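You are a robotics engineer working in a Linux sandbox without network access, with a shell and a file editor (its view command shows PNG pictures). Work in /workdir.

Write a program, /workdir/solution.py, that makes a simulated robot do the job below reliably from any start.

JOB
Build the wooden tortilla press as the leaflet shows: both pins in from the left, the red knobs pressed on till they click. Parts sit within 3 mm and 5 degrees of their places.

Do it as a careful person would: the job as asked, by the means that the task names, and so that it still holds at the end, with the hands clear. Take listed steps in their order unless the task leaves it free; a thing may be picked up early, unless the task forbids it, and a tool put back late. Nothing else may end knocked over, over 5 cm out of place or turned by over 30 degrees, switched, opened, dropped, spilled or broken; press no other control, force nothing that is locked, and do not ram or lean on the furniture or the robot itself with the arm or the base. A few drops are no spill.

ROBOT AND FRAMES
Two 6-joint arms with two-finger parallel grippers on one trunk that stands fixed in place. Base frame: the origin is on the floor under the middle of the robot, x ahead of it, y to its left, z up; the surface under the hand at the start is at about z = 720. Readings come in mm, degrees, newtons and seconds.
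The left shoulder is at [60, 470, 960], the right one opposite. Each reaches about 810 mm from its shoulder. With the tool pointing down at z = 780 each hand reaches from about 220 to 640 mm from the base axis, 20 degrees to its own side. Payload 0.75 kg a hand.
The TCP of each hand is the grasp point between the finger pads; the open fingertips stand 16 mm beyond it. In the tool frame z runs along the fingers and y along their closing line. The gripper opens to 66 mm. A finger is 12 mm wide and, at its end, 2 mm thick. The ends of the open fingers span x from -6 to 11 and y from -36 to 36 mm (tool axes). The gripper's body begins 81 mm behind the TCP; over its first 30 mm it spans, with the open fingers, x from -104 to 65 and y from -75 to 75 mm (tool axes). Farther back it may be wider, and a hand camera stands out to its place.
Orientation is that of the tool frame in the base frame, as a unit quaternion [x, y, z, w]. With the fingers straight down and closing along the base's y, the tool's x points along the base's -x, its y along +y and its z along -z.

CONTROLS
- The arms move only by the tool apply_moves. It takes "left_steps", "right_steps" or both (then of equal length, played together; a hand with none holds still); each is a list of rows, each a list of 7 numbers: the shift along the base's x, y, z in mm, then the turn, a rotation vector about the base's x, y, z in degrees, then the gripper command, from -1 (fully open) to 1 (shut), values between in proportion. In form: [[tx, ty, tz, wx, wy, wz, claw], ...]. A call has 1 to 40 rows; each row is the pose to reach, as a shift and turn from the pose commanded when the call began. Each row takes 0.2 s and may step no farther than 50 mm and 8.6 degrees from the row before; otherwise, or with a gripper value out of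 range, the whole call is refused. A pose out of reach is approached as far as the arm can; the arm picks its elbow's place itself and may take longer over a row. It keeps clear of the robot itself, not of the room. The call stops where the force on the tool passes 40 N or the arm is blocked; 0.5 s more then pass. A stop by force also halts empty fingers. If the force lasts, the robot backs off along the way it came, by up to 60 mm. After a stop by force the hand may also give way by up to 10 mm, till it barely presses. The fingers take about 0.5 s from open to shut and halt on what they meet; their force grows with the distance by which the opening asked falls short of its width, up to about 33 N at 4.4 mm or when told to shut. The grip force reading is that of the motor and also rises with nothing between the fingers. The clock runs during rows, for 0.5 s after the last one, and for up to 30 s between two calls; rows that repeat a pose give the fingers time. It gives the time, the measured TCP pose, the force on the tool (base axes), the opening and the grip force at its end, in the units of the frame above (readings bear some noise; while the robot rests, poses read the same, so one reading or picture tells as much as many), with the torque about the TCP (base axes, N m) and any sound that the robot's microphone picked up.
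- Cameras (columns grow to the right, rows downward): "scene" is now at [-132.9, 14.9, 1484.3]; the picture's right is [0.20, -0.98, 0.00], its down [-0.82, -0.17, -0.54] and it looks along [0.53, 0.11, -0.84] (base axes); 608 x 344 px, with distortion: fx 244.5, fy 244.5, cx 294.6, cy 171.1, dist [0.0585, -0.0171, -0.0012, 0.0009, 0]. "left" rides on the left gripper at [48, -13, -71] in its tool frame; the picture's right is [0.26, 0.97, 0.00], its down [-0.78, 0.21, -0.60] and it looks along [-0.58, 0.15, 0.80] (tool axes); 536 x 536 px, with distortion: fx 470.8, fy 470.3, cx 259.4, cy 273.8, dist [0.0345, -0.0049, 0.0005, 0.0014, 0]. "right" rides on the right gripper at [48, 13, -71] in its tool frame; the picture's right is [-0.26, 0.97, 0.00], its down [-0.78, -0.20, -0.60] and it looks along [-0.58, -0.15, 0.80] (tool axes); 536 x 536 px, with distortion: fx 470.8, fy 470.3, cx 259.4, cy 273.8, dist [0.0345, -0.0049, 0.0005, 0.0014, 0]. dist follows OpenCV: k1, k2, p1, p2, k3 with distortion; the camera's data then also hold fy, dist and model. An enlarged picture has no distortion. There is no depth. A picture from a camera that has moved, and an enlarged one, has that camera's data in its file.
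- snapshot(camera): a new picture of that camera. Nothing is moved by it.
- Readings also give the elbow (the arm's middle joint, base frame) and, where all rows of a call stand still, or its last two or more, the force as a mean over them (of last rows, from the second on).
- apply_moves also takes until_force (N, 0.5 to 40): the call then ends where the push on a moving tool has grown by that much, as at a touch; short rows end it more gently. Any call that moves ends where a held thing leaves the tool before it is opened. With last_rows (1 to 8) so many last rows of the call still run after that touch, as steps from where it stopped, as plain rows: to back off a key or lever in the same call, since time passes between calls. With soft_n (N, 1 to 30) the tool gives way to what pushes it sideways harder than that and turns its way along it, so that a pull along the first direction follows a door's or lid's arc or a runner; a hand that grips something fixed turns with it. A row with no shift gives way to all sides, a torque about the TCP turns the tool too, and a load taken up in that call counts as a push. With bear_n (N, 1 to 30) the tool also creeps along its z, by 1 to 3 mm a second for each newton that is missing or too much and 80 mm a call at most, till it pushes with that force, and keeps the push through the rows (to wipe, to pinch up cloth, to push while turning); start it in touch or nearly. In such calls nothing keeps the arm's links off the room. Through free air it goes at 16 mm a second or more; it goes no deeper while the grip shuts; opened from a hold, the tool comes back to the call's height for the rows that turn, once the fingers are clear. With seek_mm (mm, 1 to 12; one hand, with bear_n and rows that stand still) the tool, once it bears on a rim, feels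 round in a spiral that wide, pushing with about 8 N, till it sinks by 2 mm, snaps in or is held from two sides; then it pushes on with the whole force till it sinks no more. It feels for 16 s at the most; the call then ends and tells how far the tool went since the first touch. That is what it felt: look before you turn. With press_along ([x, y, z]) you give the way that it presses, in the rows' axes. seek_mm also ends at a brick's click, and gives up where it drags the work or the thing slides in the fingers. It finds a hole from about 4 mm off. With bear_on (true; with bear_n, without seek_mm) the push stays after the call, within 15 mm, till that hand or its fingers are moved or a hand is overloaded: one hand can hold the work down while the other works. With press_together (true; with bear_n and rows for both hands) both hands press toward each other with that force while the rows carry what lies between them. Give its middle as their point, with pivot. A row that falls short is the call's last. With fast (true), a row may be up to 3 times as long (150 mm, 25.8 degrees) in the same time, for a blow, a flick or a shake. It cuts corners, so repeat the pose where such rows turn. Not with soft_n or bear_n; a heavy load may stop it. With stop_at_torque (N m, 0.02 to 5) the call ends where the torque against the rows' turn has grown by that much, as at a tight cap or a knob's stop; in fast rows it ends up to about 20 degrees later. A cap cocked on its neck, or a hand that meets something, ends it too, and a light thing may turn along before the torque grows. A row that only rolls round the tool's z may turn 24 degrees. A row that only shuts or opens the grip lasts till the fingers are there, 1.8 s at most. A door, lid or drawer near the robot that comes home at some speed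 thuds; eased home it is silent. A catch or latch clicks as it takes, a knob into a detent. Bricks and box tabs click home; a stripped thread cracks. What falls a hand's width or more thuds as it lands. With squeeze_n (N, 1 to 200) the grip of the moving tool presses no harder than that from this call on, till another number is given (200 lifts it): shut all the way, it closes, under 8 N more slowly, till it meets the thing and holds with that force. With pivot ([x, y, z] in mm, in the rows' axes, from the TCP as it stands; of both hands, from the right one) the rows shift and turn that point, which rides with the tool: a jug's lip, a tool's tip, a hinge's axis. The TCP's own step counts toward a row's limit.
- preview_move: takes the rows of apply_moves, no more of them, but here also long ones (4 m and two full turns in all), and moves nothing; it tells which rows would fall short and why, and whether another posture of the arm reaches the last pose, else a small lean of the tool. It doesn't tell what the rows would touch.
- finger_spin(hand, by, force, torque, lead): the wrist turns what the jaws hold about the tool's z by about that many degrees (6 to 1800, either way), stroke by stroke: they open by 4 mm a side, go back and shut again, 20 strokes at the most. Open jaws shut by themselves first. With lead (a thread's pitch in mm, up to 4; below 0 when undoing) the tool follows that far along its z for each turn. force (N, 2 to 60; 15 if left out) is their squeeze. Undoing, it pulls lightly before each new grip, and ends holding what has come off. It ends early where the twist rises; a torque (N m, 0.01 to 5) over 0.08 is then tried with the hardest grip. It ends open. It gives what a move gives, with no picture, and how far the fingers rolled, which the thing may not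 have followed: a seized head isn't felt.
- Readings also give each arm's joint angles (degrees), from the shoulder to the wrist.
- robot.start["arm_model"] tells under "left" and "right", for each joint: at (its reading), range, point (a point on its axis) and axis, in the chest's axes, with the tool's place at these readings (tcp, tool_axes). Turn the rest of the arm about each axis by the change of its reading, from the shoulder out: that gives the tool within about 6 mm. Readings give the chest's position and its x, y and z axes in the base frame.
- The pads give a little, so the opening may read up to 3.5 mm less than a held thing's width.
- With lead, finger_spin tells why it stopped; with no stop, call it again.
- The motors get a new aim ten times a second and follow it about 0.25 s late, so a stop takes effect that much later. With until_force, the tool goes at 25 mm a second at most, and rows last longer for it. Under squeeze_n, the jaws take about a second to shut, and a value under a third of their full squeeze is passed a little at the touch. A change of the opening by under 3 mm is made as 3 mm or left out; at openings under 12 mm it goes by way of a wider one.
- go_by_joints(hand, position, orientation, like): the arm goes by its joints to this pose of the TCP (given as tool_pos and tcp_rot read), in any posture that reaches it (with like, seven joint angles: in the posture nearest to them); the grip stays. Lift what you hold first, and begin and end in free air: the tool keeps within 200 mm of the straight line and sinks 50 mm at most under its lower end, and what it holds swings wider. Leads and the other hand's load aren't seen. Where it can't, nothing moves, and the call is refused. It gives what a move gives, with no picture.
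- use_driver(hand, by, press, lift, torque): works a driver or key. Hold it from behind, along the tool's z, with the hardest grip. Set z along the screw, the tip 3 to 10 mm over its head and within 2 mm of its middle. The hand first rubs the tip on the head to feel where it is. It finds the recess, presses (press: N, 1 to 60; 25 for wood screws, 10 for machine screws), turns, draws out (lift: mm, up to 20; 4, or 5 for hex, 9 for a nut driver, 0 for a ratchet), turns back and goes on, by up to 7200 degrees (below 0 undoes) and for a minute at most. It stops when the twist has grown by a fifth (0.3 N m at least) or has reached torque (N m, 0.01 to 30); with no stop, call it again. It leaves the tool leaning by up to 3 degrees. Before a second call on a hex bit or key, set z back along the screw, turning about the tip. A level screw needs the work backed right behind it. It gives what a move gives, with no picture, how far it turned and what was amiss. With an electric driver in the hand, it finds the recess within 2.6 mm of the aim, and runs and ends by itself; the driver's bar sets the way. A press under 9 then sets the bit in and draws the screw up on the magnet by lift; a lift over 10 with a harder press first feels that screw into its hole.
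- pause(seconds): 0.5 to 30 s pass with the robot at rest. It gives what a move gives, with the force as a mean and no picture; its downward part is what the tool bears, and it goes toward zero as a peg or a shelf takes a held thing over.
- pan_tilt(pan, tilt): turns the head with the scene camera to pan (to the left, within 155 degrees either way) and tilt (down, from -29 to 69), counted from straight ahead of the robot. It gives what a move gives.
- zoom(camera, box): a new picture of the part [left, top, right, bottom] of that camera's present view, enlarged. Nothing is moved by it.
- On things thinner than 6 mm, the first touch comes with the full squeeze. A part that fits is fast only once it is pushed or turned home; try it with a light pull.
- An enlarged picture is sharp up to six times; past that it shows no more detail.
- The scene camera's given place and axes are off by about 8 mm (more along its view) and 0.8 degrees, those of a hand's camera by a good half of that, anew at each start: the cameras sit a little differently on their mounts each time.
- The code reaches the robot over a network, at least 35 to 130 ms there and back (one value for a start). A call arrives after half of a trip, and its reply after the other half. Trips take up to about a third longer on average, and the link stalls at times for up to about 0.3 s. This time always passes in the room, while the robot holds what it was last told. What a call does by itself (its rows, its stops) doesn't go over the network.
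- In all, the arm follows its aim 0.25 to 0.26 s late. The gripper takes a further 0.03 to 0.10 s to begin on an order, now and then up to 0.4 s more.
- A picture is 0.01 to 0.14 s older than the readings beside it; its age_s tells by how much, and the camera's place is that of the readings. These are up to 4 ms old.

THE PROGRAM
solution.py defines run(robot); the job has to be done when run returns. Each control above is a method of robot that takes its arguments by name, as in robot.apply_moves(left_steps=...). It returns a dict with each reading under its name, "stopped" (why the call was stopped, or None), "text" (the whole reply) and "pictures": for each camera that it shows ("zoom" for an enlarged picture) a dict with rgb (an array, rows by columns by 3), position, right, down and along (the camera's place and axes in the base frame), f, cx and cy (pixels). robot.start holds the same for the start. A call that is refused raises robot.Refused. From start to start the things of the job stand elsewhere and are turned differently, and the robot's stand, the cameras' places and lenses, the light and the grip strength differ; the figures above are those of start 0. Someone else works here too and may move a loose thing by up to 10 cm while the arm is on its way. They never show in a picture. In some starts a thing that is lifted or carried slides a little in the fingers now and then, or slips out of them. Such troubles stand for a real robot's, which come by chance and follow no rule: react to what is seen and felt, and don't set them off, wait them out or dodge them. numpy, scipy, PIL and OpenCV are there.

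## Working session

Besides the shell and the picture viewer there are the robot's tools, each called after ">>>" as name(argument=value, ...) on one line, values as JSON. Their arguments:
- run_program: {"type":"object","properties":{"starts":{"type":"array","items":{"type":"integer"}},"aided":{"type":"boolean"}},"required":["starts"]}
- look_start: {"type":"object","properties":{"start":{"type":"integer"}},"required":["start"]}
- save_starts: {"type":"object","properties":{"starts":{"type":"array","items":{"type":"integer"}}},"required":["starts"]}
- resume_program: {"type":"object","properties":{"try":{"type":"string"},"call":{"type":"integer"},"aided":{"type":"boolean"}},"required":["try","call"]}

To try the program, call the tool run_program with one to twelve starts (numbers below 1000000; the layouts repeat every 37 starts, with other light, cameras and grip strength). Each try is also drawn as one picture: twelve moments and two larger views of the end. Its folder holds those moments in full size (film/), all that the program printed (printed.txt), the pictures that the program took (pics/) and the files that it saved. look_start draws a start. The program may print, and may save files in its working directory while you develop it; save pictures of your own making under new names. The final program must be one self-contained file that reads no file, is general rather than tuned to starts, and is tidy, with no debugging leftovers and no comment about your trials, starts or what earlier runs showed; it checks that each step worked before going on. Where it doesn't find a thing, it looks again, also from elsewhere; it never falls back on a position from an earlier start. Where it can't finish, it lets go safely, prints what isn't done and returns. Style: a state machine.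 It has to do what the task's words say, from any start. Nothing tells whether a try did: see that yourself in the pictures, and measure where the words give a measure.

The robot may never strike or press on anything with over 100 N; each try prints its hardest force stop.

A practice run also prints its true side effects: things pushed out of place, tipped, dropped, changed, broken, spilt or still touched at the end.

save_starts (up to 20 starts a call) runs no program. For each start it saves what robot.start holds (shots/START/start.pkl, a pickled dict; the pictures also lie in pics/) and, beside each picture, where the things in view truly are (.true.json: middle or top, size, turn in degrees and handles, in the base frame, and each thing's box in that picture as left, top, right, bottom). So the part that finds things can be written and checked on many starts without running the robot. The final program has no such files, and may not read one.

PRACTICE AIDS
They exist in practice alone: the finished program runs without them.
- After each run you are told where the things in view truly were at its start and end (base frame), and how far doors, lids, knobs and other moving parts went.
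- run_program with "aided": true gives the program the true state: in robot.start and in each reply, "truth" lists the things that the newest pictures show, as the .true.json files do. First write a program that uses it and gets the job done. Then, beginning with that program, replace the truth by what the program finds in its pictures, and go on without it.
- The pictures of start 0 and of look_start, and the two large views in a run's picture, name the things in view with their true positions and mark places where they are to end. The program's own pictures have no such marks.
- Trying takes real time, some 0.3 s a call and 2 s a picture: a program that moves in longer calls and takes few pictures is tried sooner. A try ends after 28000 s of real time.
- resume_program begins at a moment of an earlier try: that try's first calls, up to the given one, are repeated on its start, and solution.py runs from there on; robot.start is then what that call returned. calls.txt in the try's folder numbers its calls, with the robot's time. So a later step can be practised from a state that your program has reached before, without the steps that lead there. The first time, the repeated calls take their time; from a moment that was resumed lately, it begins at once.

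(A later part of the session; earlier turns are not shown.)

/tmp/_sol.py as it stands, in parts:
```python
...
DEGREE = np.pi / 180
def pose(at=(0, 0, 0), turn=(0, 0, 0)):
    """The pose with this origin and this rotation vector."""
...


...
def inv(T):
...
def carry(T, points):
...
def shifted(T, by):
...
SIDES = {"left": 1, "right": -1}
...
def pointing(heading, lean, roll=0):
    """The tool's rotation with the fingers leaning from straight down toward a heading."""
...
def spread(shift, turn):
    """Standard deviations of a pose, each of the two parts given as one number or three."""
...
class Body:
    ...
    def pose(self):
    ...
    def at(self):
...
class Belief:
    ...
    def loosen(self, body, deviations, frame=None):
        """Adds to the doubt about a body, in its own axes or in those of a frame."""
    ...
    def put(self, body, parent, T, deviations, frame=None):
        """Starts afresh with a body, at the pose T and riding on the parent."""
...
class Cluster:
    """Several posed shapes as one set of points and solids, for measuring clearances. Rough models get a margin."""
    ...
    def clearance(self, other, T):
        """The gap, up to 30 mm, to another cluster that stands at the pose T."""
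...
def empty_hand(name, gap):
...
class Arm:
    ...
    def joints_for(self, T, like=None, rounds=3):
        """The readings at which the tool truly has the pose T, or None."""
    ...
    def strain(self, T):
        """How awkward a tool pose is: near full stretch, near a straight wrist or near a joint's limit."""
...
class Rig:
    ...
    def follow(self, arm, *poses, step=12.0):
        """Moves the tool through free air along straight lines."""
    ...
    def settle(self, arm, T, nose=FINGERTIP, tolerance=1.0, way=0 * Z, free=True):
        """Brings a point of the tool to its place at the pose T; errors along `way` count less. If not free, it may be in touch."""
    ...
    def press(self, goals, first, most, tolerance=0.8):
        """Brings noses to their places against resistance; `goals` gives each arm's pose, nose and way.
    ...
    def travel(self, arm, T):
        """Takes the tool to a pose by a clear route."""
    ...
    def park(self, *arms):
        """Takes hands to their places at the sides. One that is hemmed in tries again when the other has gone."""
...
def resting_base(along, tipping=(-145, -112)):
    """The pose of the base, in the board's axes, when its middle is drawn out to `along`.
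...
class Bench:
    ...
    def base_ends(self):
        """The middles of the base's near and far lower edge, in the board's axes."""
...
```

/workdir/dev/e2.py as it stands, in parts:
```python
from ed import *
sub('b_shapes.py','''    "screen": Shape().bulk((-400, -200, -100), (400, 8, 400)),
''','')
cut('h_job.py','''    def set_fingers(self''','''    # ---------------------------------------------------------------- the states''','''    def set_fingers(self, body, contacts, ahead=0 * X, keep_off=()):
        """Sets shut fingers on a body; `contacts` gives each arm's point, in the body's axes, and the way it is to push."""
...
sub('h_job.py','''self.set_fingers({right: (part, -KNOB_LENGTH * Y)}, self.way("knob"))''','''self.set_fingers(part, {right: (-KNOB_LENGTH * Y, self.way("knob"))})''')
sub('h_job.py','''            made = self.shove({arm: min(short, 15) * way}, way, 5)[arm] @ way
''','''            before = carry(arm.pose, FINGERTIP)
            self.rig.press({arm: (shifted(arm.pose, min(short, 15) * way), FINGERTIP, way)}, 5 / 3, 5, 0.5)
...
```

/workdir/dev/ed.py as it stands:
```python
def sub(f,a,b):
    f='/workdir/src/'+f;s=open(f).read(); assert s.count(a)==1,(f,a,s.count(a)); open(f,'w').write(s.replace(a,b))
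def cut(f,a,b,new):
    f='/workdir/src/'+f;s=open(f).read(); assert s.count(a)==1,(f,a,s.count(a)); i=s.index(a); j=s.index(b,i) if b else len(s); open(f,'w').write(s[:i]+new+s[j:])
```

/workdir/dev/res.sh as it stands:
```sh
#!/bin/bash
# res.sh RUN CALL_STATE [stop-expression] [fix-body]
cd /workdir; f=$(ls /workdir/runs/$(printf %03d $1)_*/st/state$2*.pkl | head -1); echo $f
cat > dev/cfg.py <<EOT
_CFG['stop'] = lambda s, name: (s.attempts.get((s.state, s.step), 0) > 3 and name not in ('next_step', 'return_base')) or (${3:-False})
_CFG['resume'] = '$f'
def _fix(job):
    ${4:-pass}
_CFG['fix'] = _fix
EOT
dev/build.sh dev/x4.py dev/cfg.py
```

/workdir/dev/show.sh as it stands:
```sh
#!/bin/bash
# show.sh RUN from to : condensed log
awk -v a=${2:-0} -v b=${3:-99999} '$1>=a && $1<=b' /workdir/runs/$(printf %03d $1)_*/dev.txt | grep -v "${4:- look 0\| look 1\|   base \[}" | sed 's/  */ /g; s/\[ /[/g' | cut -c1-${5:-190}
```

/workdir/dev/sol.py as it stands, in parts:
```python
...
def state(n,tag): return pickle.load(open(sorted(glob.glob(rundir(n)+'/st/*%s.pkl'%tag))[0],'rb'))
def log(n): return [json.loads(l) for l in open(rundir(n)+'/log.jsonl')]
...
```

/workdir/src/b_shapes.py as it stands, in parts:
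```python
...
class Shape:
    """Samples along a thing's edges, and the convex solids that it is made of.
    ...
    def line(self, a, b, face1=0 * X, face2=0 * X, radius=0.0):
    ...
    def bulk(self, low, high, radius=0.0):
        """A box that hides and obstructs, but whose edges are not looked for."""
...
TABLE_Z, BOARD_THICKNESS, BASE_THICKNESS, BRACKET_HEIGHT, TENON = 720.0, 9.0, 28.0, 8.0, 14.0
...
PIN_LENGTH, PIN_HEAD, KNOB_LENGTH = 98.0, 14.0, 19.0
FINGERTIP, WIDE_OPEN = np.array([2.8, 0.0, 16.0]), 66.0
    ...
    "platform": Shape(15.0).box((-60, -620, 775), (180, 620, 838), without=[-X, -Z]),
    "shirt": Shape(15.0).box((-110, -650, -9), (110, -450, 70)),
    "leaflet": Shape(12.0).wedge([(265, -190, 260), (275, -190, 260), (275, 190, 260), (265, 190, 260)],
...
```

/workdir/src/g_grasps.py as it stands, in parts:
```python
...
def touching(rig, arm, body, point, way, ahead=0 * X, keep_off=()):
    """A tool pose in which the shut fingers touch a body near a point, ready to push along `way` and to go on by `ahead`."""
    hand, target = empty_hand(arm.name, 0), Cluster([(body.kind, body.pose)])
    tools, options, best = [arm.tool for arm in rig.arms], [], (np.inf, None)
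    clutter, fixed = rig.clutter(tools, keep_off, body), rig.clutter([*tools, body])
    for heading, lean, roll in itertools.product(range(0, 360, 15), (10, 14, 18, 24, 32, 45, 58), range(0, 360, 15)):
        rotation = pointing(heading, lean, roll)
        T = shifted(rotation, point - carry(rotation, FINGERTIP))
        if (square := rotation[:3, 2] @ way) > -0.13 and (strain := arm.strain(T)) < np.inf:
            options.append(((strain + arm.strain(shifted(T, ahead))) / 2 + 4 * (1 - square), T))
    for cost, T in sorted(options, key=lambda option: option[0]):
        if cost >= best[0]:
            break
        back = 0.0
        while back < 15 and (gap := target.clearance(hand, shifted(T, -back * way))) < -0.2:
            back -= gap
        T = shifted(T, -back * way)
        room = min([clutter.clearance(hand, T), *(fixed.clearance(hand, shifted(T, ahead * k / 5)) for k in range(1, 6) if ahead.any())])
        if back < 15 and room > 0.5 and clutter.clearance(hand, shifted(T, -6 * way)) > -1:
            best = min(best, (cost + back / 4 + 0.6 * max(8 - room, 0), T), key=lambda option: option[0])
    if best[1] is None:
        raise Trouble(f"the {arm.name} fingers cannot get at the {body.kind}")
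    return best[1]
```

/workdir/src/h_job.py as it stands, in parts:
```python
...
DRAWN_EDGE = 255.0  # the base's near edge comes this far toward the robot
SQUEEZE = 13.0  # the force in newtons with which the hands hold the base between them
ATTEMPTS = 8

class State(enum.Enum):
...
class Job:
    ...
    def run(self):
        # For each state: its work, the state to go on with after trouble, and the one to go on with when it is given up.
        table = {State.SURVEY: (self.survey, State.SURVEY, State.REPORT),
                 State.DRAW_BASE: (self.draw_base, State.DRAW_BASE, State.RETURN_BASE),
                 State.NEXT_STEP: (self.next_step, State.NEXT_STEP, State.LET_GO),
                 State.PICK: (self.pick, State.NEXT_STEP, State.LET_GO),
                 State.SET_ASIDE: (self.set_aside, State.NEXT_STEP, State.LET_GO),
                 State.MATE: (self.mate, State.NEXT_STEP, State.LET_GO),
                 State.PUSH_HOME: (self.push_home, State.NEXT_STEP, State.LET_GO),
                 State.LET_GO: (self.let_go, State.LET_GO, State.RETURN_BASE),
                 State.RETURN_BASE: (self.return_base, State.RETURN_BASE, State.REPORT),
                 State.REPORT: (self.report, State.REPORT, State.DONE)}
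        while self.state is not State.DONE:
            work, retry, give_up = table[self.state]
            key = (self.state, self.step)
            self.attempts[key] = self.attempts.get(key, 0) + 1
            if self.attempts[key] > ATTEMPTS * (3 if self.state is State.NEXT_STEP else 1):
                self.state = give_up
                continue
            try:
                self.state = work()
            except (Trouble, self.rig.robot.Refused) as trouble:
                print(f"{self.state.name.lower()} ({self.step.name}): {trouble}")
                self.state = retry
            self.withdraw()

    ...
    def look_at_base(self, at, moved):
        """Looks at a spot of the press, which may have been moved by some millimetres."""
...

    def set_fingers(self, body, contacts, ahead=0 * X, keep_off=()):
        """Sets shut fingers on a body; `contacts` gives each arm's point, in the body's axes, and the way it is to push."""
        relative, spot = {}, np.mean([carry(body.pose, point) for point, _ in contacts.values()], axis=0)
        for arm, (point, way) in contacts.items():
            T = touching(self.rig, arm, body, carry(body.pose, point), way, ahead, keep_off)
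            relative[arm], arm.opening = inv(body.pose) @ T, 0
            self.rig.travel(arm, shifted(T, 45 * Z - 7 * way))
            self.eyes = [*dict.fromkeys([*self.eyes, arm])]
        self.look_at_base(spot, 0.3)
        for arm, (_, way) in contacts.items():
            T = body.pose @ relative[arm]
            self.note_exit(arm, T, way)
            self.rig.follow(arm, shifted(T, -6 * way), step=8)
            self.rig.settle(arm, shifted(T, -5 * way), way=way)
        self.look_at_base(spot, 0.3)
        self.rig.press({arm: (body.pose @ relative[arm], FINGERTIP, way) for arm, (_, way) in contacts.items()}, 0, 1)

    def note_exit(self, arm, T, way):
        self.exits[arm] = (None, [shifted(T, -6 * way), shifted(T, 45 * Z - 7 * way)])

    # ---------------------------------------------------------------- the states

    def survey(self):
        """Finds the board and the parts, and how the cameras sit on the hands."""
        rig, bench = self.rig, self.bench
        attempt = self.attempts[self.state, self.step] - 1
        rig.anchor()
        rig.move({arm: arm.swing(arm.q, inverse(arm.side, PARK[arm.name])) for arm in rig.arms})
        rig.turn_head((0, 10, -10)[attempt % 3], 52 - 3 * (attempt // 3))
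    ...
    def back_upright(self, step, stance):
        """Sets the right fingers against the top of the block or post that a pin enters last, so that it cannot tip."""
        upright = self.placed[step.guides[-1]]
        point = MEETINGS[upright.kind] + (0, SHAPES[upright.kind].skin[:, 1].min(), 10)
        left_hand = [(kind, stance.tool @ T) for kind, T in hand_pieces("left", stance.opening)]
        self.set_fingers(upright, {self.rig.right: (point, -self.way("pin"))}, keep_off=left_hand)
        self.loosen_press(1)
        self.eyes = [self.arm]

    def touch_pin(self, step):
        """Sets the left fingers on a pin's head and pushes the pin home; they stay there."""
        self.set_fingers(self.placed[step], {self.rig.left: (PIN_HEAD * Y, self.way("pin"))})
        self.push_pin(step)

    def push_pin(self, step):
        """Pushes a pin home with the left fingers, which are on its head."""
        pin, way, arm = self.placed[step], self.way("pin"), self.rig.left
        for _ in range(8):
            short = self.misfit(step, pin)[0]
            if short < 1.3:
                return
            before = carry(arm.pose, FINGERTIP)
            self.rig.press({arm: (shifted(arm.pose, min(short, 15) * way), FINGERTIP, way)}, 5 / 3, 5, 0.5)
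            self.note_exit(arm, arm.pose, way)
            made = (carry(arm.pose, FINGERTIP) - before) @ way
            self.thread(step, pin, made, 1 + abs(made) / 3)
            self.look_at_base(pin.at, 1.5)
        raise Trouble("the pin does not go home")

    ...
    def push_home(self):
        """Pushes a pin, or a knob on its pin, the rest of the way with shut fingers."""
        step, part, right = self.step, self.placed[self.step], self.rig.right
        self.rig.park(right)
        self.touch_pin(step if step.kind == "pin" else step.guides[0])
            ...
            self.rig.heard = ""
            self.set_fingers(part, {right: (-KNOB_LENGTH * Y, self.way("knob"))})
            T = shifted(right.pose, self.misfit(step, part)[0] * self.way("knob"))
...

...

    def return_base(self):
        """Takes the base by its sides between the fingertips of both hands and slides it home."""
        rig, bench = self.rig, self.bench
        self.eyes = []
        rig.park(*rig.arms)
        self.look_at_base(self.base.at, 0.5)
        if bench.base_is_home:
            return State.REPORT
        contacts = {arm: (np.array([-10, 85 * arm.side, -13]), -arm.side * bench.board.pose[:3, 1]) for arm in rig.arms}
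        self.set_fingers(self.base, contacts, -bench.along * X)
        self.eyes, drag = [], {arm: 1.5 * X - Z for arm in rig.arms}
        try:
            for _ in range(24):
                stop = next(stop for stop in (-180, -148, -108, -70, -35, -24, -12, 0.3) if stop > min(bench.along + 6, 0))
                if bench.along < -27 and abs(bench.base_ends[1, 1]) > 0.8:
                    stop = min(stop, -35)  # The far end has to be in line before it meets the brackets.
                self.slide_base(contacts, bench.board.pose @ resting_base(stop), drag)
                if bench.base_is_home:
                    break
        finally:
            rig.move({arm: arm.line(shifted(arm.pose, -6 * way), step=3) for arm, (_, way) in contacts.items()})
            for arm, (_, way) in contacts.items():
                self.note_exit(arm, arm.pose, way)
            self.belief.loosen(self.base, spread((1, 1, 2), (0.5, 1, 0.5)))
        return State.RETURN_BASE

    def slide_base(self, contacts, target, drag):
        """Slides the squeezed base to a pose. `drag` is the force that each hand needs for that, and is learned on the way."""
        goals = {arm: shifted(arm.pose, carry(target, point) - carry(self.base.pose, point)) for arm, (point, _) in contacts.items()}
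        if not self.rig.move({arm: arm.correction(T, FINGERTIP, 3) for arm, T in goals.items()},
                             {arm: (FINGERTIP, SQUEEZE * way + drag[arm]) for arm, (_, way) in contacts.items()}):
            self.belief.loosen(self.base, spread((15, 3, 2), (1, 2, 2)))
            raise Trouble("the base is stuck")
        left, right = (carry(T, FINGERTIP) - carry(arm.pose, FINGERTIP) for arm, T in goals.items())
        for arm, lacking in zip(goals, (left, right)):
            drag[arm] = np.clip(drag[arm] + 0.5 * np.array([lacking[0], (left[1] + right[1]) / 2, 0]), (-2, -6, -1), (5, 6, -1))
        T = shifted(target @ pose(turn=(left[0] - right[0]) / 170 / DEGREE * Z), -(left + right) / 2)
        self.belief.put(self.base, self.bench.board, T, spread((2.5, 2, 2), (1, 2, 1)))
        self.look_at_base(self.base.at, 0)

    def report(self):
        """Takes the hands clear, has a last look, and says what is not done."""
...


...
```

```bash
cd /workdir; dev/show.sh 24 620 720 " look 0\| look 1\| placed" 200 | head -70
```

```text
 626 0 ===== return_base lever knob 1 cpu 1
 627 885 travel l [327.5 468. 977.5] miss 3.9 0.8 q [0. -15. 119. -0. 77. 3.]
 628 890 travel r [328.8 -472.4 977.6] miss 4.5 1.3 q [0. -16. 120. -1. 76. 2.]
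 629 890 base [-210.3 -3.7 28.5] [-0.1 -5.2 1.7] ends [[-327.1, -7.4, -10.3], [-88.3, -0.1, 11.6]]
 630 900 travel l [364.7 100.3 784.9] miss 1.3 0.3 q [40. 28. 121. 106. 26. -57.]
 631 908 travel r [369.4 -88.3 784.7] miss 1.9 0.9 q [40. 29. 118. 104. 25. -55.]
 634 908 base [-210.2 -3.7 28.6] [-0.2 -5.3 1.8] ends [[-327.1, -7.5, -10.3], [-88.2, -0.0, 11.7]]
 639 916 settle l 4 calls miss [0.6 -0.8 1.1] ang 0.8 F [6.3 -3.7 -11. ]
 646 926 settle r 6 calls miss [0.9 0. 0.9] ang 0.6 F [7.4 4.2 -10. ]
 649 926 base [-210.1 -3.7 28.6] [-0.2 -5.3 1.8] ends [[-327.0, -7.6, -10.3], [-88.1, -0.0, 11.7]]
 650 928 press 1 calls l miss [0.7 -0.3 0.2] F [-8.7 9.6 7.6] r miss [2.4 0.4 0.7] F [-8.1 -8.2 7.4]
 652 930 base [-210.1 -3.6 28.5] [-0.2 -5.3 1.8] ends [[-327.0, -7.4, -10.4], [-88.1, 0.1, 11.6]]
 654 935 base [-209.5 -2.1 28.5] [-0.2 -5.3 1.7] ends [[-326.3, -5.8, -10.5], [-87.5, 1.4, 11.7]]
 656 940 base [-209.2 -0.9 28.4] [-0.2 -5.3 1.9] ends [[-326.0, -4.9, -10.6], [-87.2, 3.0, 11.6]]
 658 944 base [-209.1 -0.6 28.4] [-0.2 -5.3 1.9] ends [[-326.0, -4.7, -10.5], [-87.1, 3.4, 11.6]]
 660 948 base [-208.9 5.3 28.7] [-0.4 -5.2 4. ] ends [[-325.6, -3.2, -10.1], [-87.2, 13.6, 11.7]]
 662 952 base [-208.3 11.3 28.7] [-1. -5.2 6. ] ends [[-324.6, -1.6, -9.9], [-86.9, 23.4, 11.6]]
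 664 958 base [-208.5 11.3 29. ] [-0.5 -5.1 6.3] ends [[-324.8, -1.9, -9.6], [-87.2, 24.3, 11.7]]
 666 963 base [-208.3 11.4 28.8] [-0.5 -5.1 6.3] ends [[-324.6, -1.9, -9.8], [-87.0, 24.4, 11.6]]
 667 966 TROUBLE a pose is out of the left arm's reach
 669 971 ===== return_base lever knob 2 cpu 25
 670 977 travel l [326.4 469.9 980.9] miss 7.1 1.8 q [-0. -17. 119. -1. 76. 2.]
 671 982 travel r [324. -469.6 977. ] miss 4.6 1.0 q [0. -17. 121. -0. 76. 2.]
 672 982 base [-208.2 11.4 28.7] [-0.5 -5.2 6.3] ends [[-324.5, -1.8, -10.0], [-86.9, 24.5, 11.5]]
 673 990 travel l [360.5 114.6 783.2] miss 1.8 0.2 q [34. 30. 117. 83. 37. -36.]
 674 1000 travel r [379.5 -75.1 784.5] miss 2.9 0.9 q [39. 34. 120. 129. 39. -125.]
 677 1000 base [-208.2 11.3 28.6] [-0.5 -5.2 6.3] ends [[-324.5, -1.9, -10.0], [-86.9, 24.3, 11.5]]
 678 1003 settle l 0 calls miss [0.2 -1.3 0.5] ang 0.2 F [-8.7 5.5 8.2]
 680 1006 settle r 1 calls miss [-0.5 0.6 0.9] ang 0.5 F [-1. -2.3 2.1]
 683 1006 base [-208.3 11.3 28.8] [-0.5 -5.1 6.3] ends [[-324.6, -1.9, -9.8], [-87.0, 24.3, 11.6]]
 685 1010 press 2 calls l miss [1.1 -0.4 1.1] F [-5.5 2.4 -4.5] r miss [-0.1 1.5 2. ] F [-4.9 -6.5 -2.4]
 687 1012 base [-206.5 2.7 27.7] [-1.1 -5.3 4.8] ends [[-322.9, -7.9, -11.2], [-84.8, 12.4, 10.8]]
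 689 1017 base [-206. 0.8 27.6] [-2. -5.4 2.8] ends [[-322.7, -6.1, -11.4], [-84.1, 5.8, 10.9]]
 691 1021 base [-205. 1. 28.7] [-0.8 -5.4 1.8] ends [[-321.8, -3.1, -10.4], [-82.9, 4.4, 12.0]]
 693 1025 base [-203.8 1.5 28.9] [-0.4 -5.4 0.4] ends [[-320.6, 0.3, -10.3], [-81.7, 2.3, 12.4]]
 695 1029 base [-203.1 1.6 28.6] [-0.1 -5.5 0. ] ends [[-319.9, 1.5, -10.8], [-81.0, 1.7, 12.3]]
 697 1033 base [-204.2 4.1 28.9] [-0.4 -5.4 0.9] ends [[-321.0, 2.0, -10.3], [-82.1, 5.9, 12.3]]
 699 1036 base [-203.6 8.6 29. ] [-0.8 -5.3 2.6] ends [[-320.4, 2.8, -10.0], [-81.6, 13.7, 12.2]]
 701 1041 base [-203.6 8.9 28.9] [-0.8 -5.4 2.7] ends [[-320.3, 2.8, -10.1], [-81.6, 14.3, 12.2]]
 703 1045 base [-203.7 8.9 29.1] [-0.7 -5.3 2.7] ends [[-320.4, 2.9, -9.8], [-81.7, 14.3, 12.2]]
 704 1048 TROUBLE a pose is out of the left arm's reach
 706 1053 ===== return_base lever knob 3 cpu 47
 707 1058 travel l [326.5 469.2 980.8] miss 7.1 1.9 q [0. -17. 119. -1. 76. 2.]
 708 1064 travel r [324.1 -469.5 977.1] miss 4.5 0.3 q [0. -16. 120. 0. 76. 1.]
 709 1064 base [-203.5 8.9 28.9] [-0.7 -5.4 2.8] ends [[-320.2, 2.8, -10.2], [-81.5, 14.5, 12.2]]
 710 1073 travel l [368.6 114.3 781.2] miss 4.8 0.5 q [33. 31. 115. 81. 38. -35.]
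 711 1081 travel r [378.4 -76.5 784.8] miss 2.7 0.7 q [41. 31. 115. 101. 25. -51.]
 714 1081 base [-203.5 8.8 28.9] [-0.7 -5.4 2.8] ends [[-320.2, 2.7, -10.1], [-81.5, 14.4, 12.2]]
 720 1090 settle l 5 calls miss [-0.1 -0.7 1.3] ang 0.8 F [-0.1 1.7 -10.8]
```

```bash
cd /workdir/dev; python3 - <<'E'
from sol import *
for d in log(24):
    if 650<=d['n']<=666 and d['name']=='apply_moves' or 685<=d['n']<=698 and d['name']=='apply_moves':
        print(d['n'],*['%s tip %s F %s'%(s[0],carry(np.array(d['arms'][s]['true']),FINGERTIP).round(1),d[s+'_contact_force']) for s in SIDES])
E
ls ../runs/024_start1/film | head -20; ls ../runs/024_start1/ov | head -12
```

```text
650 l tip [364.6  92.8 740.4] F [-8.7, 9.6, 7.6] r tip [368.4 -81.7 740.6] F [-8.1, -8.2, 7.4]
651 l tip [396.5  93.4 745.9] F [-13.1, 18.2, 7.7] r tip [395.6 -79.6 742.7] F [-12.8, -23.6, 8.9]
653 l tip [425.2  95.7 748.8] F [-12.8, 18.3, 8.0] r tip [419.8 -77.5 744.5] F [-13.9, -26.1, 8.5]
655 l tip [454.6  98.1 751.3] F [-13.9, 16.7, 7.6] r tip [442.7 -75.3 746.7] F [-14.4, -24.3, 8.9]
657 l tip [483.7  99.4 752.4] F [-9.6, 15.0, 6.1] r tip [465.5 -74.2 749. ] F [-12.9, -23.2, 7.2]
659 l tip [506.4  88.1 759.1] F [-13.6, 8.1, 6.9] r tip [485.  -64.3 755.6] F [-14.3, -13.2, 6.3]
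661 l tip [536.3  72.9 766.9] F [-17.3, 8.4, 6.0] r tip [497.8 -51.  767.5] F [-14.7, -10.3, 7.3]
663 l tip [566.3  49.6 778.1] F [-19.6, 10.3, 4.4] r tip [510.6 -45.7 778.9] F [-13.4, -7.3, 6.1]
665 l tip [593.8  24.5 786.2] F [-26.0, 12.7, 6.1] r tip [522.4 -41.2 788.6] F [-14.4, -8.7, 5.7]
685 l tip [359.4 107.2 739. ] F [-5.5, 2.4, -4.5] r tip [379.3 -68.2 740.3] F [-4.9, -6.5, -2.4]
686 l tip [395.7 100.7 741.8] F [-15.9, 25.4, 10.1] r tip [401.8 -75.5 746.4] F [-8.4, -16.8, 9.5]
688 l tip [425.2  99.9 746.3] F [-16.3, 23.8, 6.9] r tip [417.8 -76.9 747.2] F [-10.1, -19.7, 9.1]
690 l tip [452.4  99.5 752.3] F [-17.1, 21.7, 5.9] r tip [436.2 -76.7 746. ] F [-11.3, -19.8, 9.0]
692 l tip [477.   98.  755.4] F [-16.3, 21.0, 7.0] r tip [455.1 -77.4 745.1] F [-13.0, -17.3, 10.0]
694 l tip [498.6  97.4 756.8] F [-15.3, 20.7, 5.1] r tip [473.3 -77.7 744.3] F [-13.3, -17.0, 10.1]
696 l tip [510.   78.2 765.4] F [-15.4, 8.1, 5.1] r tip [489.2 -73.4 747.5] F [-13.2, -11.4, 8.7]
698 l tip [530.7  61.5 775.6] F [-11.5, 6.7, 5.0] r tip [504.3 -64.7 754.7] F [-13.6, -8.3, 8.4]
00_611s.png
01_680s.png
02_716s.png
03_796s.png
04_885s.png
05_935s.png
06_1045s.png
07_1101s.png
08_1222s.png
09_1356s.png
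10_1428s.png
11_1562s.png
0629_001.jpg
0634_002.jpg
0649_003.jpg
0652_004.jpg
0652_005.jpg
0652_006.jpg
0652_007.jpg
0654_008.jpg
0654_009.jpg
0654_010.jpg
0654_011.jpg
0656_012.jpg
```

```bash
cd /workdir/dev; sed -i 's/@ way) > -0.13 and/@ way) > -0.23 and/' ../src/g_grasps.py; cat > t_ret.py <<'E'
from sol import *
job=state(23,'0626_return_base');rig,bench=job.rig,job.bench
b0=bench.board.local.copy()
for bx,by in ((585,10),(535,-40),(585,-40),(535,10)):
  bench.board.local=b0.copy();bench.board.local[:2,3]=bx,by
  for along in (375-bx,366-bx):
    job.base.local=resting_base(along);near,far=bench.base_ends
    height=8 if near[2]<-3 else 21
    points = {arm: np.array([-120, 76 * arm.side, height - near[2] - BASE_THICKNESS]) for arm in rig.arms}
    out=[]
    for arm,p in points.items():
        t=time.process_time()
        try:
            T=touching(rig,arm,job.base,carry(job.base.pose,p),X,(-110-along)*X,[(p.kind, shifted(p.pose, 12*X+24*Z)) for p in job.placed.values() if height==8])
            out.append('%s z%s y%s q%s %.1f tip %s'%(arm.name[0],T[:3,2],T[:3,1],arm.joints_for(T).round(0),arm.strain(T),carry(inv(job.base.pose)@T,FINGERTIP).round(0)))
        except Trouble as e: out.append(str(e))
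    print(bx,by,along,*out)
E
python3 t_ret.py | sed 's/  */ /g'
```

```text
585 10 -210 the left fingers cannot get at the base the right fingers cannot get at the base
585 10 -219 the left fingers cannot get at the base the right fingers cannot get at the base
535 -40 -160 the left fingers cannot get at the base the right fingers cannot get at the base
535 -40 -169 the left fingers cannot get at the base the right fingers cannot get at the base
585 -40 -210 the left fingers cannot get at the base the right fingers cannot get at the base
585 -40 -219 the left fingers cannot get at the base the right fingers cannot get at the base
535 10 -160 the left fingers cannot get at the base the right fingers cannot get at the base
535 10 -169 the left fingers cannot get at the base the right fingers cannot get at the base
```

```bash
cd /workdir/dev; cat > t_ret2.py <<'E'
from sol import *
job=state(23,'0626_return_base');rig,bench=job.rig,job.bench
job.base.local=resting_base(-210);near,far=bench.base_ends
arm=rig.left;point=carry(job.base.pose,(-120,76,-11));print(point,job.base.pose[:3,3])
hand=empty_hand('left',0)
cl={'plat':Cluster([('platform',np.eye(4))]),'board':Cluster([('board',bench.board.pose)]),'base':Cluster([('base',job.base.pose)]),'parts':Cluster([(p.kind,p.pose) for p in job.placed.values()]),'risen':Cluster([(p.kind,shifted(p.pose,12*X+24*Z)) for p in job.placed.values()])}
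for heading,lean in ((-90,45),(-105,45),(-105,32),(-120,24),(-90,32),(-105,58),(-120,45)):
  res=[]
  for roll in range(0,360,15):
    R=pointing(heading,lean,roll);T=shifted(R,point-carry(R,FINGERTIP))
    back=0
    while back<15 and (gap:=cl['base'].clearance(hand,shifted(T,-back*X)))<-0.2: back-=gap
    T=shifted(T,-back*X)
    c={k:round(v.clearance(hand,T)) for k,v in cl.items() if k!='base'}
    res.append((min(c.values()),roll,round(arm.strain(T),1),round(back),c))
  for r in sorted(res,key=lambda r:-r[0])[:2]: print(heading,lean,R[:3,2],r)
E
python3 t_ret2.py | sed 's/np.float64//g'
```

```text
[255.83  85.79 734.24] [374.57   9.9  755.16]
-90 45 [ 0.   -0.71 -0.71] (-7, 240, (1.3), 13, {'plat': -7, 'board': 13, 'parts': 18, 'risen': 25})
-90 45 [ 0.   -0.71 -0.71] (-11, 255, (1.3), 11, {'plat': -11, 'board': 14, 'parts': 15, 'risen': 22})
-105 45 [-0.18 -0.68 -0.71] (5, 225, (0.7), 16, {'plat': 5, 'board': 13, 'parts': 14, 'risen': 17})
-105 45 [-0.18 -0.68 -0.71] (4, 240, (0.7), 15, {'plat': 4, 'board': 13, 'parts': 10, 'risen': 16})
-105 32 [-0.14 -0.51 -0.85] (0, 45, (3.3), 12, {'plat': 1, 'board': 14, 'parts': 12, 'risen': 0})
-105 32 [-0.14 -0.51 -0.85] (0, 225, (1.2), 14, {'plat': 4, 'board': 14, 'parts': 8, 'risen': 0})
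-120 24 [-0.2  -0.35 -0.91] (0, 330, (0.5), 12, {'plat': 0, 'board': 14, 'parts': 7, 'risen': 6})
-120 24 [-0.2  -0.35 -0.91] (-1, 285, (0.4), 16, {'plat': 2, 'board': 15, 'parts': -1, 'risen': 3})
-90 32 [ 0.   -0.53 -0.85] (-6, 240, (2.7), 12, {'plat': -6, 'board': 14, 'parts': 13, 'risen': 6})
-90 32 [ 0.   -0.53 -0.85] (-8, 60, inf, 9, {'plat': -8, 'board': 14, 'parts': 16, 'risen': 4})
-105 58 [-0.22 -0.82 -0.53] (-1, 345, (1.7), 13, {'plat': -1, 'board': 0, 'parts': 14, 'risen': 20})
-105 58 [-0.22 -0.82 -0.53] (-2, 0, (2.8), 12, {'plat': -1, 'board': -2, 'parts': 14, 'risen': 20})
-120 45 [-0.35 -0.61 -0.71] (8, 45, inf, 15, {'plat': 10, 'board': 13, 'parts': 8, 'risen': 8})
-120 45 [-0.35 -0.61 -0.71] (8, 135, (0.7), 17, {'plat': 8, 'board': 13, 'parts': 8, 'risen': 8})
```

```bash
cd /workdir/dev; cat > e3.py <<'E'
from ed import *
sub('g_grasps.py','@ way) > -0.23 and','@ way) > -0.13 and')
sub('b_shapes.py','''    "shirt": Shape''','''    "screen": Shape().bulk((-400, -200, -100), (400, 8, 400)),
    "shirt": Shape''')
cut('h_job.py','''    def set_fingers(self''','''    # ---------------------------------------------------------------- the states''','''    def set_fingers(self, body, points, way, ahead=0 * X, keep_off=()):
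        """Sets shut fingers on a body, ready to push along `way`; `points` gives each arm's point in the body's axes.

        Two hands keep to their own sides of a screen thought between them.
        """
        relative, spot = {}, carry(body.pose, list(points.values())).mean(axis=0)
        for arm, point in points.items():
            screen = [("screen", pose(spot, (90 - 90 * arm.side) * Z))] * (len(points) - 1)
            T = touching(self.rig, arm, body, carry(body.pose, point), way, ahead, [*keep_off, *screen])
            relative[arm], arm.opening = inv(body.pose) @ T, 0
            self.rig.travel(arm, shifted(T, 45 * Z - 7 * way))
            self.eyes = [*dict.fromkeys([*self.eyes, arm])]
        self.look_at_base(spot, 0.3)
        for arm in points:
            T = body.pose @ relative[arm]
            self.note_exit(arm, T, way)
            self.rig.follow(arm, shifted(T, -6 * way), step=8)
            self.rig.settle(arm, shifted(T, -5 * way), way=way)
        self.look_at_base(spot, 0.3)
        self.rig.press({arm: (body.pose @ relative[arm], FINGERTIP, way) for arm in points}, 0, 1)

    def note_exit(self, arm, T, way):
        self.exits[arm] = (None, [shifted(T, -6 * way), shifted(T, 45 * Z - 7 * way)])

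    def shove(self, moves, way, most):
        """Pushes on with the fingers that are set, each by its shift. Gives the shifts that were made."""
        before = {arm: carry(arm.pose, FINGERTIP) for arm in moves}
        self.rig.press({arm: (shifted(arm.pose, by), FINGERTIP, way) for arm, by in moves.items()}, most / 3, most, 0.5)
        for arm in moves:
            self.note_exit(arm, arm.pose, way)
        return {arm: carry(arm.pose, FINGERTIP) - before[arm] for arm in moves}

''')
sub('h_job.py','''self.set_fingers(upright, {self.rig.right: (point, -self.way("pin"))}, keep_off=left_hand)''','''self.set_fingers(upright, {self.rig.right: point}, -self.way("pin"), keep_off=left_hand)''')
sub('h_job.py','''self.set_fingers(self.placed[step], {self.rig.left: (PIN_HEAD * Y, self.way("pin"))})''','''self.set_fingers(self.placed[step], {self.rig.left: PIN_HEAD * Y}, self.way("pin"))''')
sub('h_job.py','''self.set_fingers(part, {right: (-KNOB_LENGTH * Y, self.way("knob"))})''','''self.set_fingers(part, {right: -KNOB_LENGTH * Y}, self.way("knob"))''')
sub('h_job.py','''            before = carry(arm.pose, FINGERTIP)
            self.rig.press({arm: (shifted(arm.pose, min(short, 15) * way), FINGERTIP, way)}, 5 / 3, 5, 0.5)
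            self.note_exit(arm, arm.pose, way)
            made = (carry(arm.pose, FINGERTIP) - before) @ way
''','''            made = self.shove({arm: min(short, 15) * way}, way, 5)[arm] @ way
''')
cut('h_job.py','''    def return_base(self):''','''    def report(self):''','''    def return_base(self):
        """Slides the base home with two fingertips on its near face, and nudges it sideways where the brackets catch it."""
        rig, bench = self.rig, self.bench
        self.eyes = []
        rig.park(*rig.arms)
        self.look_at_base(self.base.at, 0.5)
        near, far = bench.base_ends
        if bench.base_is_home:
            return State.REPORT
        if bench.along > -4 and abs(near[1]) > 0.6:
            return self.nudge_base(0)
        if -37 < bench.along < -26 and abs(far[1]) > 0.8:
            return self.nudge_base(1)
        # The near edge lies on the table at first. When the base tips on to the board, the fingers have to be set anew.
        low = near[2] < -3
        height = 8 if low else 21
        points = {arm: np.array([-120, 78 * arm.side, height - near[2] - BASE_THICKNESS]) for arm in rig.arms}
        self.set_fingers(self.base, points, X, (-bench.along - 110 * low) * X)
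        self.eyes = []
        for stop in (-185, -150, -112, -90, -70, -50, -34, -17, 1.5):
            if stop < min(bench.along + 6, 0):
                continue
            self.slide_base(points, height, stop)
            if low and stop > -130:
                break
            self.look_at_base(self.base.at, 0)
            if bench.along < stop - 5 or (stop == -34 and abs(bench.base_ends[1, 1]) > 0.8):
                break
        self.belief.loosen(self.base, spread((1, 1, 2), (0.5, 1, 0.5)))
        return State.RETURN_BASE

    def slide_base(self, points, height, stop):
        """Pushes the base on to a stop of its track and steers it toward the middle line, with the fingertips at a height."""
        bench, board = self.bench, self.bench.board
        most = 0.2 * (stop - bench.along)
        near, far = bench.base_ends[:, 1] - bench.base_ends[:, 1].clip(-most, most)
        course = pose((stop, (near + far) / 2, 0), (far - near) / 240 / DEGREE * Z) @ pose(-stop * X)
        target = shifted(board.pose @ course @ resting_base(min(stop, -2)), max(stop + 2, 0) * X)
        moves = {arm: carry(target, point) - carry(self.base.pose, point) for arm, point in points.items()}
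        for arm, move in moves.items():
            move[2] = board.at[2] + height - carry(arm.pose, FINGERTIP)[2]
        lacking = np.mean([moves[arm] - made for arm, made in self.shove(moves, X, 8).items()], axis=0)
        self.belief.put(self.base, board, shifted(target, -lacking[0] * X), spread((2.5, 2, 2), (0.5, 1.5, 1)))

    def nudge_base(self, end):
        """Pushes the base's near (0) or far (1) end sideways on to the middle line."""
        side = np.sign(self.bench.base_ends[end, 1])
        arm, way = self.rig.left if side > 0 else self.rig.right, -side * Y
        self.set_fingers(self.base, {arm: ((-60, 55)[end], 85 * side, -13)}, way)
        for _ in range(5):
            error = self.bench.base_ends[end, 1] * side
            if error < 0.45:
                break
            self.shove({arm: 0.75 * error * way}, way, 10)
            self.belief.loosen(self.base, spread((0.3, 0.5 + error / 2, 1.5), (0.5, 0.7, 0.2 + error / 8)))
            self.look_at_base(self.base.at, 0)
        return State.RETURN_BASE

''')
sub('h_job.py','''SQUEEZE = 13.0  # the force in newtons with which the hands hold the base between them
''','')
sub('h_job.py','''ATTEMPTS * (3 if self.state is State.NEXT_STEP else 1)''','''ATTEMPTS * {State.NEXT_STEP: 3, State.RETURN_BASE: 2}.get(self.state, 1)''')
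E
python3 e3.py && cd .. && dev/res.sh 23 0626_return_base && cd dev && cat > t_ret.py <<'E'
from sol import *
job=state(23,'0626_return_base');rig,bench=job.rig,job.bench
b0=bench.board.local.copy()
for bx,by in ((585,10),(535,-40),(585,-40),(535,10)):
  bench.board.local=b0.copy();bench.board.local[:2,3]=bx,by
  for along in (375-bx,-112,-34):
    job.base.local=resting_base(along);near,far=bench.base_ends
    low=near[2]<-3;height=8 if low else 21
    points = {arm: np.array([-120, 78 * arm.side, height - near[2] - BASE_THICKNESS]) for arm in rig.arms}
    between=np.mean([carry(job.base.pose,p) for p in points.values()],axis=0)
    out=[]
    for arm,p in points.items():
        try:
            T=touching(rig,arm,job.base,carry(job.base.pose,p),X,(-along-110*low)*X,[("screen", pose(between, (90 - 90 * arm.side) * Z))])
            out.append('%s z%s %.1f'%(arm.name[0],T[:3,2],arm.strain(T)))
        except Trouble as e: out.append(str(e))
    if along==-34:
      for end in (0,1):
        for arm in rig.arms:
          try: T=touching(rig,arm,job.base,carry(job.base.pose,((-60,55)[end],85*arm.side,-13)),-arm.side*Y);out.append('n%.1f'%arm.strain(T))
          except Trouble as e: out.append(str(e))
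    print(bx,by,along,*out)
E
python3 t_ret.py | sed 's/  */ /g'
```

```text
/workdir/runs/023_start1/st/state0626_return_base.pkl
2450 solution.py
585 10 -210 l z[-0.06 -0.23 -0.97] 1.1 r z[-0.11 0.39 -0.91] 2.1
585 10 -112 l z[ 0.68 -0.18 -0.71] 1.3 r z[ 0.68 0.18 -0.71] 1.1
585 10 -34 l z[ 0.82 -0.22 -0.53] 1.6 r z[ 0.82 0.22 -0.53] 1.5 n0.5 n0.6 n2.0 n2.4
535 -40 -160 l z[-0.08 -0.3 -0.95] 1.0 r z[-0.11 0.39 -0.91] 3.4
535 -40 -112 l z[ 0.29 -0.29 -0.91] 2.4 r z[ 0.18 0.68 -0.71] 1.6
535 -40 -34 l z[ 0.68 -0.18 -0.71] 1.2 r z[ 0.68 0.18 -0.71] 1.4 n0.4 n1.0 n1.6 n0.8
585 -40 -210 l z[-0.08 -0.3 -0.95] 1.0 r z[-0.11 0.39 -0.91] 3.4
585 -40 -112 l z[ 0.68 -0.18 -0.71] 1.2 r z[ 0.68 0.18 -0.71] 1.2
585 -40 -34 l z[ 0.82 -0.22 -0.53] 1.6 r z[ 0.82 0.22 -0.53] 1.6 n0.8 n0.4 n3.2 n2.0
535 10 -160 l z[-0.06 -0.23 -0.97] 1.1 r z[-0.11 0.39 -0.91] 2.1
535 10 -112 l z[ 0.18 -0.68 -0.71] 1.9 r z[ 0.18 0.68 -0.71] 2.2
535 10 -34 l z[ 0.68 -0.18 -0.71] 1.3 r z[ 0.68 0.18 -0.71] 1.3 n0.4 n1.1 n1.0 n1.2
```

>>> resume_program(try="023_start1", call=626)

```text
start 1: the program ran to its end; ended at 1174 s after 136 calls; force stops 0; side effects: none; picture: runs/025_start1/film.png
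truly, at the start (base frame, mm): hinge block middle [732.0, 252.0, 749.0], turned -5.0 degrees; hinge block middle [619.0, 305.0, 758.0], turned -90.0 degrees; lever post middle [551.0, 305.0, 776.0], turned -90.0 degrees; lever post middle [492.0, 264.0, 776.0], turned 70.0 degrees; press lid middle [586.0, -320.0, 753.0], turned -90.0 degrees; pressure bar middle [614.0, 436.0, 736.0], turned -104.0 degrees; press lever middle [586.0, -185.0, 741.0], turned -90.0 degrees; steel pin middle [625.0, 194.0, 745.0], turned -2.0 degrees; steel pin middle [545.0, 194.0, 745.0], turned -2.0 degrees; red knob middle [625.0, -125.0, 743.0], turned -94.0 degrees; red knob middle [545.0, -125.0, 743.0], turned -93.0 degrees; press base middle [585.0, 10.0, 743.0], turned -90.0 degrees; tortilla press board middle [585.0, 10.0, 733.0], turned -90.0 degrees
truly, at the end (base frame, mm): hinge block middle [685.0, 42.0, 772.0], turned -90.0 degrees; hinge block middle [685.0, -21.0, 772.0], turned -90.0 degrees; lever post middle [485.0, -16.0, 790.0], turned -91.0 degrees; lever post middle [485.0, 39.0, 790.0], turned 90.0 degrees; press lid middle [599.0, 12.0, 781.0], turned -90.0 degrees; pressure bar middle [574.0, 12.0, 802.0], turned -90.0 degrees; press lever middle [586.0, 11.0, 821.0], turned -90.0 degrees; steel pin middle [485.0, 14.0, 820.0], turned -180.0 degrees; steel pin middle [684.0, 13.0, 784.0], turned 180.0 degrees; red knob middle [485.0, -42.0, 820.0], turned -180.0 degrees; red knob middle [684.0, -42.0, 784.0], turned 0.0 degrees; yellow t-shirt middle [585.0, -532.0, 758.0], its own corners (two of the hem, then the upper outer ends) [[587.0, -605.0, 721.0], [577.0, -544.0, 721.0], [671.0, -477.0, 721.0], [505.0, -586.0, 721.0]], the middle of its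 top edge [587.0, -452.0, 732.0], 18% lying open
The tortilla press is built.
```

```bash
cd /workdir; dev/show.sh 25 620 800 " look 0\| look 1\| placed\|settle" 170 | head -90; dev/show.sh 25 740 800 "xxx" | grep placed | tail -11
```

```text
 626 0 ===== return_base lever knob 1 cpu 1
 627 885 travel l [327.8 468.4 978.2] miss 4.5 0.8 q [0. -15. 119. -1. 77. 3.]
 628 890 travel r [328.3 -472.6 978.1] miss 4.8 1.5 q [0. -16. 120. -1. 76. 2.]
 629 890 base [-210.3 -3.7 28.6] [-0.1 -5.2 1.7] ends [[-327.1, -7.4, -10.3], [-88.3, -0.1, 11.6]]
 630 905 travel l [236.8 81. 777.7] miss 3.0 0.3 q [60. 24. 114. 24. 32. -123.]
 631 917 travel r [241.1 -77. 778.3] miss 2.1 0.6 q [56. 25. 116. 39. 30. 55.]
 634 917 base [-210.1 -3.7 28.6] [-0.1 -5.2 1.8] ends [[-327.0, -7.5, -10.2], [-88.1, 0.1, 11.6]]
 640 923 base [-210.1 -3.6 28.6] [-0.2 -5.2 1.8] ends [[-327.0, -7.5, -10.2], [-88.1, 0.1, 11.6]]
 642 927 press 2 calls l miss [0.9 -0. 0.1] F [-9.1 9.8 0.8] r miss [1.6 0. -0.8] F [-10.1 -8.4 5.2]
 644 930 press 2 calls l miss [-2.7 1.5 -1.2] F [-7.9 5.4 8. ] r miss [-1.3 -1.2 -2.9] F [-16.3 -14.8 12. ]
 645 930 base [-186. -3.2 28.1] [-0.2 -6. -0.2] ends [[-302.4, -2.8, -12.2], [-63.7, -3.7, 12.7]]
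 647 935 press 2 calls l miss [0.3 1.4 -1.4] F [-16.2 14.3 9.5] r miss [0.3 -0.4 -3.7] F [-19.1 -17.7 14.1]
 648 935 base [-153.5 -0.6 30.5] [-0. -7.5 -0.2] ends [[-268.9, -0.2, -12.9], [-30.9, -1.0, 18.4]]
 651 941 press 3 calls l miss [-0.9 1.7 -1.5] F [-6.6 -0.4 7.9] r miss [-0.5 -3.3 -3.4] F [-22.1 -12.5 11.1]
 653 946 ===== return_base lever knob 2 cpu 17
 654 954 travel l [329.2 470.5 978.2] miss 4.6 1.0 q [-0. -15. 119. -1. 77. 3.]
 655 959 travel r [326.2 -471.2 977.7] miss 4.1 1.5 q [0. -17. 121. -0. 75. 2.]
 656 959 base [-109.8 -1.8 35.5] [-0.3 0.1 -0. ] ends [[-229.8, -1.9, 7.7], [10.2, -2.0, 7.4]]
 658 976 travel l [347.3 86.5 789.7] miss 2.5 0.3 q [68. 30. 116. -87. 35. -125.]
 660 991 travel r [345.4 -69.9 790.6] miss 3.3 1.0 q [69. 31. 114. -83. 35. -113.]
 663 991 base [-109.5 -1.7 35.4] [-0.3 0. -0. ] ends [[-229.5, -1.8, 7.5], [10.5, -1.9, 7.4]]
 676 1006 base [-109.5 -1.8 35.5] [-0.3 0. -0. ] ends [[-229.5, -2.0, 7.6], [10.5, -2.0, 7.4]]
 677 1008 press 1 calls l miss [0.8 -0. -0.1] F [-5.3 10.2 6.9] r miss [-0.1 -2.7 -1.9] F [-5.1 -9.7 6.9]
 680 1013 press 3 calls l miss [-1.1 0.6 -1.5] F [-9.2 8.1 7.6] r miss [-1.3 -3. -2.8] F [-3.5 3.2 4.6]
 681 1013 base [-87.7 -0.9 34.5] [-0.7 3. 0.3] ends [[-208.9, -1.7, 12.7], [30.7, -0.7, 0.4]]
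 683 1017 press 2 calls l miss [0.1 0. 1.6] F [0.2 -9.1 -11.8] r miss [0. -3.5 -2.4] F [-4.5 3.6 4.4]
 684 1017 base [-68.8 -0.4 33.8] [-0.6 2.6 0.1] ends [[-189.9, -0.9, 11.2], [49.8, -0.5, 0.4]]
 686 1021 press 2 calls l miss [0.1 1.5 -0.6] F [-7.6 2. -4.5] r miss [-0.8 -2.7 -1.9] F [-3.1 2.1 4.4]
 687 1021 base [-48.3 -0.5 32.9] [-0.6 2.2 0.3] ends [[-169.3, -1.4, 9.6], [70.5, -0.2, 0.2]]
 690 1026 press 3 calls l miss [0.1 -0.8 -0.2] F [0.2 -0.6 -4.6] r miss [0.4 -2.3 -1.9] F [-10.8 -7.1 7.2]
 691 1026 base [-33.3 -0.3 32.5] [-0.7 2.1 -0.2] ends [[-154.2, -0.2, 8.8], [85.7, -1.1, 0.2]]
 693 1032 ===== return_base lever knob 3 cpu 29
 695 1044 travel l [327.1 468. 978.7] miss 5.1 0.7 q [0. -15. 118. -1. 78. 3.]
 697 1056 travel r [326.7 -464.8 979.4] miss 7.3 1.4 q [0. -16. 120. 2. 76. 1.]
 698 1056 base [-33.2 -0.3 32.9] [-0.6 2. -0.1] ends [[-154.2, -0.4, 9.2], [85.7, -0.8, 0.6]]
 699 1063 travel r [606.3 -81.9 788.7] miss 2.9 0.9 q [28. 53. 66. 49. 31. -8.]
 701 1063 base [-33.5 -0.4 33.1] [-0.6 2.1 -0.1] ends [[-154.5, -0.5, 9.4], [85.4, -0.8, 0.8]]
 710 1073 base [-33.6 -0.4 33.1] [-0.5 2.1 -0.1] ends [[-154.5, -0.5, 9.4], [85.4, -0.9, 0.8]]
 711 1075 press 1 calls r miss [1.7 0.1 1.2] F [-19.4 -10.4 8.2]
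 712 1076 press 1 calls r miss [0.9 0. 0.1] F [-15.1 -11.4 7.1]
 714 1076 base [-33.5 -0.3 33.2] [-0.5 2. -0. ] ends [[-154.4, -0.5, 9.4], [85.5, -0.7, 0.9]]
 715 1078 press 1 calls r miss [-0. 0.4 0.2] F [-1.2 -4.6 4.8]
 717 1078 base [-33.5 -0.3 33.2] [-0.6 2. -0. ] ends [[-154.4, -0.5, 9.5], [85.5, -0.7, 1.0]]
 718 1080 press 1 calls r miss [0. 0.4 0.2] F [-11.7 -9.3 7.1]
 720 1080 base [-33.5 -0.3 33.3] [-0.5 2. -0. ] ends [[-154.4, -0.5, 9.5], [85.5, -0.6, 1.0]]
 721 1081 press 1 calls r miss [0.3 0.5 0.2] F [-14.3 -11.2 6.9]
 723 1081 base [-33.4 -0.2 33.2] [-0.5 2. -0. ] ends [[-154.4, -0.4, 9.5], [85.5, -0.5, 1.0]]
 724 1083 press 1 calls r miss [1.3 0.4 0.7] F [-18.7 -13.6 7.4]
 726 1083 base [-33.5 -0.1 33.3] [-0.5 2. 0. ] ends [[-154.4, -0.4, 9.6], [85.5, -0.4, 1.1]]
 727 1086 ===== return_base lever knob 4 cpu 34
 728 1092 travel r [324.5 -468.3 977.4] miss 4.9 1.6 q [-0. -17. 121. 1. 75. 0.]
 729 1092 base [-33.5 -0.1 33.3] [-0.5 2. 0. ] ends [[-154.4, -0.4, 9.5], [85.5, -0.3, 1.0]]
 731 1108 travel l [421.7 89.6 789.8] miss 2.7 0.2 q [61. 37. 113. -113. 41. -121.]
 733 1122 travel r [421.3 -68.7 788.2] miss 5.4 1.2 q [62. 39. 109. -107. 41. -82.]
 736 1122 base [-33. -0.1 33.1] [-0.5 2. 0. ] ends [[-153.9, -0.4, 9.3], [85.9, -0.3, 1.0]]
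 745 1132 base [-33.2 -0.1 33.2] [-0.5 2. 0.1] ends [[-154.1, -0.5, 9.5], [85.8, -0.2, 1.0]]
 746 1134 press 1 calls l miss [0.7 1.6 -0.9] F [-6.1 7.8 3.2] r miss [0.6 -0.1 0.2] F [-7.7 -11.1 8.1]
 749 1138 press 3 calls l miss [0.2 0.6 0.3] F [-4.9 2.5 -6.1] r miss [0.1 -0.6 -0.7] F [-8.5 -2. 0.5]
 750 1138 base [-16.2 0.3 31.8] [-0.1 1.9 -0.1] ends [[-137.1, 0.6, 7.7], [102.8, -0.0, -0.1]]
 753 1143 press 3 calls l miss [0.1 0.2 0.2] F [2.5 -10.4 -10.4] r miss [0.3 -2.2 -1.4] F [-4.3 3.8 0.5]
 754 1143 base [1.9 0.5 27.5] [-0.2 -0.2 -0.1] ends [[-118.0, 0.6, -0.9], [122.0, 0.3, -0.1]]
 756 1148 ===== return_base lever knob 5 cpu 44
 758 1162 travel l [327.7 468. 979.9] miss 6.3 1.0 q [0. -15. 118. -1. 77. 2.]
 760 1173 travel r [327.1 -463.2 979.2] miss 8.3 1.8 q [0. -17. 120. 2. 76. 1.]
 761 1173 base [2.1 0.4 27.5] [-0.1 -0.2 -0. ] ends [[-117.8, 0.4, -1.0], [122.2, 0.3, -0.1]]
 761 1173 ===== report lever knob 1 cpu 44
 762 1173 base [2.1 0.3 27.4] [-0.1 -0.2 0. ] ends [[-117.8, 0.2, -1.0], [122.2, 0.3, -0.1]]
 761 1173 placed right hinge block [100.9 -31.1 -0.7] [1.3 -0.9 0.6] misfit [-0.7 1.3 1.7]
 761 1173 placed left hinge block [101. 31.5 -0.4] [1. -1.2 -0.1] misfit [-0.4 1.3 1.5]
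 761 1173 placed right lever post [-100.5 -27.5 1.1] [0.1 -0.2 -0.5] misfit [1.1 0.5 0.6]
 761 1173 placed left lever post [-100.3 27.1 1.1] [0.1 -0.3 0.2] misfit [1.1 0.4 0.4]
 761 1173 placed lid [13.6 0.1 0.5] [0. -0. -0.2] misfit [1.1 2.6 0.2]
 761 1173 placed hinge pin [99.4 42.2 27.1] [0.3 1. -0.9] misfit [-0.3 2.2 0.9]
 761 1173 placed hinge knob [99.5 -43.7 26.8] [0.7 -1.4 1.8] misfit [-1.3 1.6 1.9]
 761 1173 placed pressure bar [-10.3 0.2 45.5] [-0.3 0.3 -0.1] misfit [-0.2 1.1 0.4]
 761 1173 placed lever [-0. -0.9 64.9] [-0.2 0.1 -0.1] misfit [-0.4 0.5 0.2]
 761 1173 placed lever pin [-100.6 42.7 65. ] [0.2 0.1 0.2] misfit [0.2 1. 0.3]
 761 1173 placed lever knob [-100.5 -43.7 64.8] [1. -0.6 0.4] misfit [-0.8 0.2 1.1]
```

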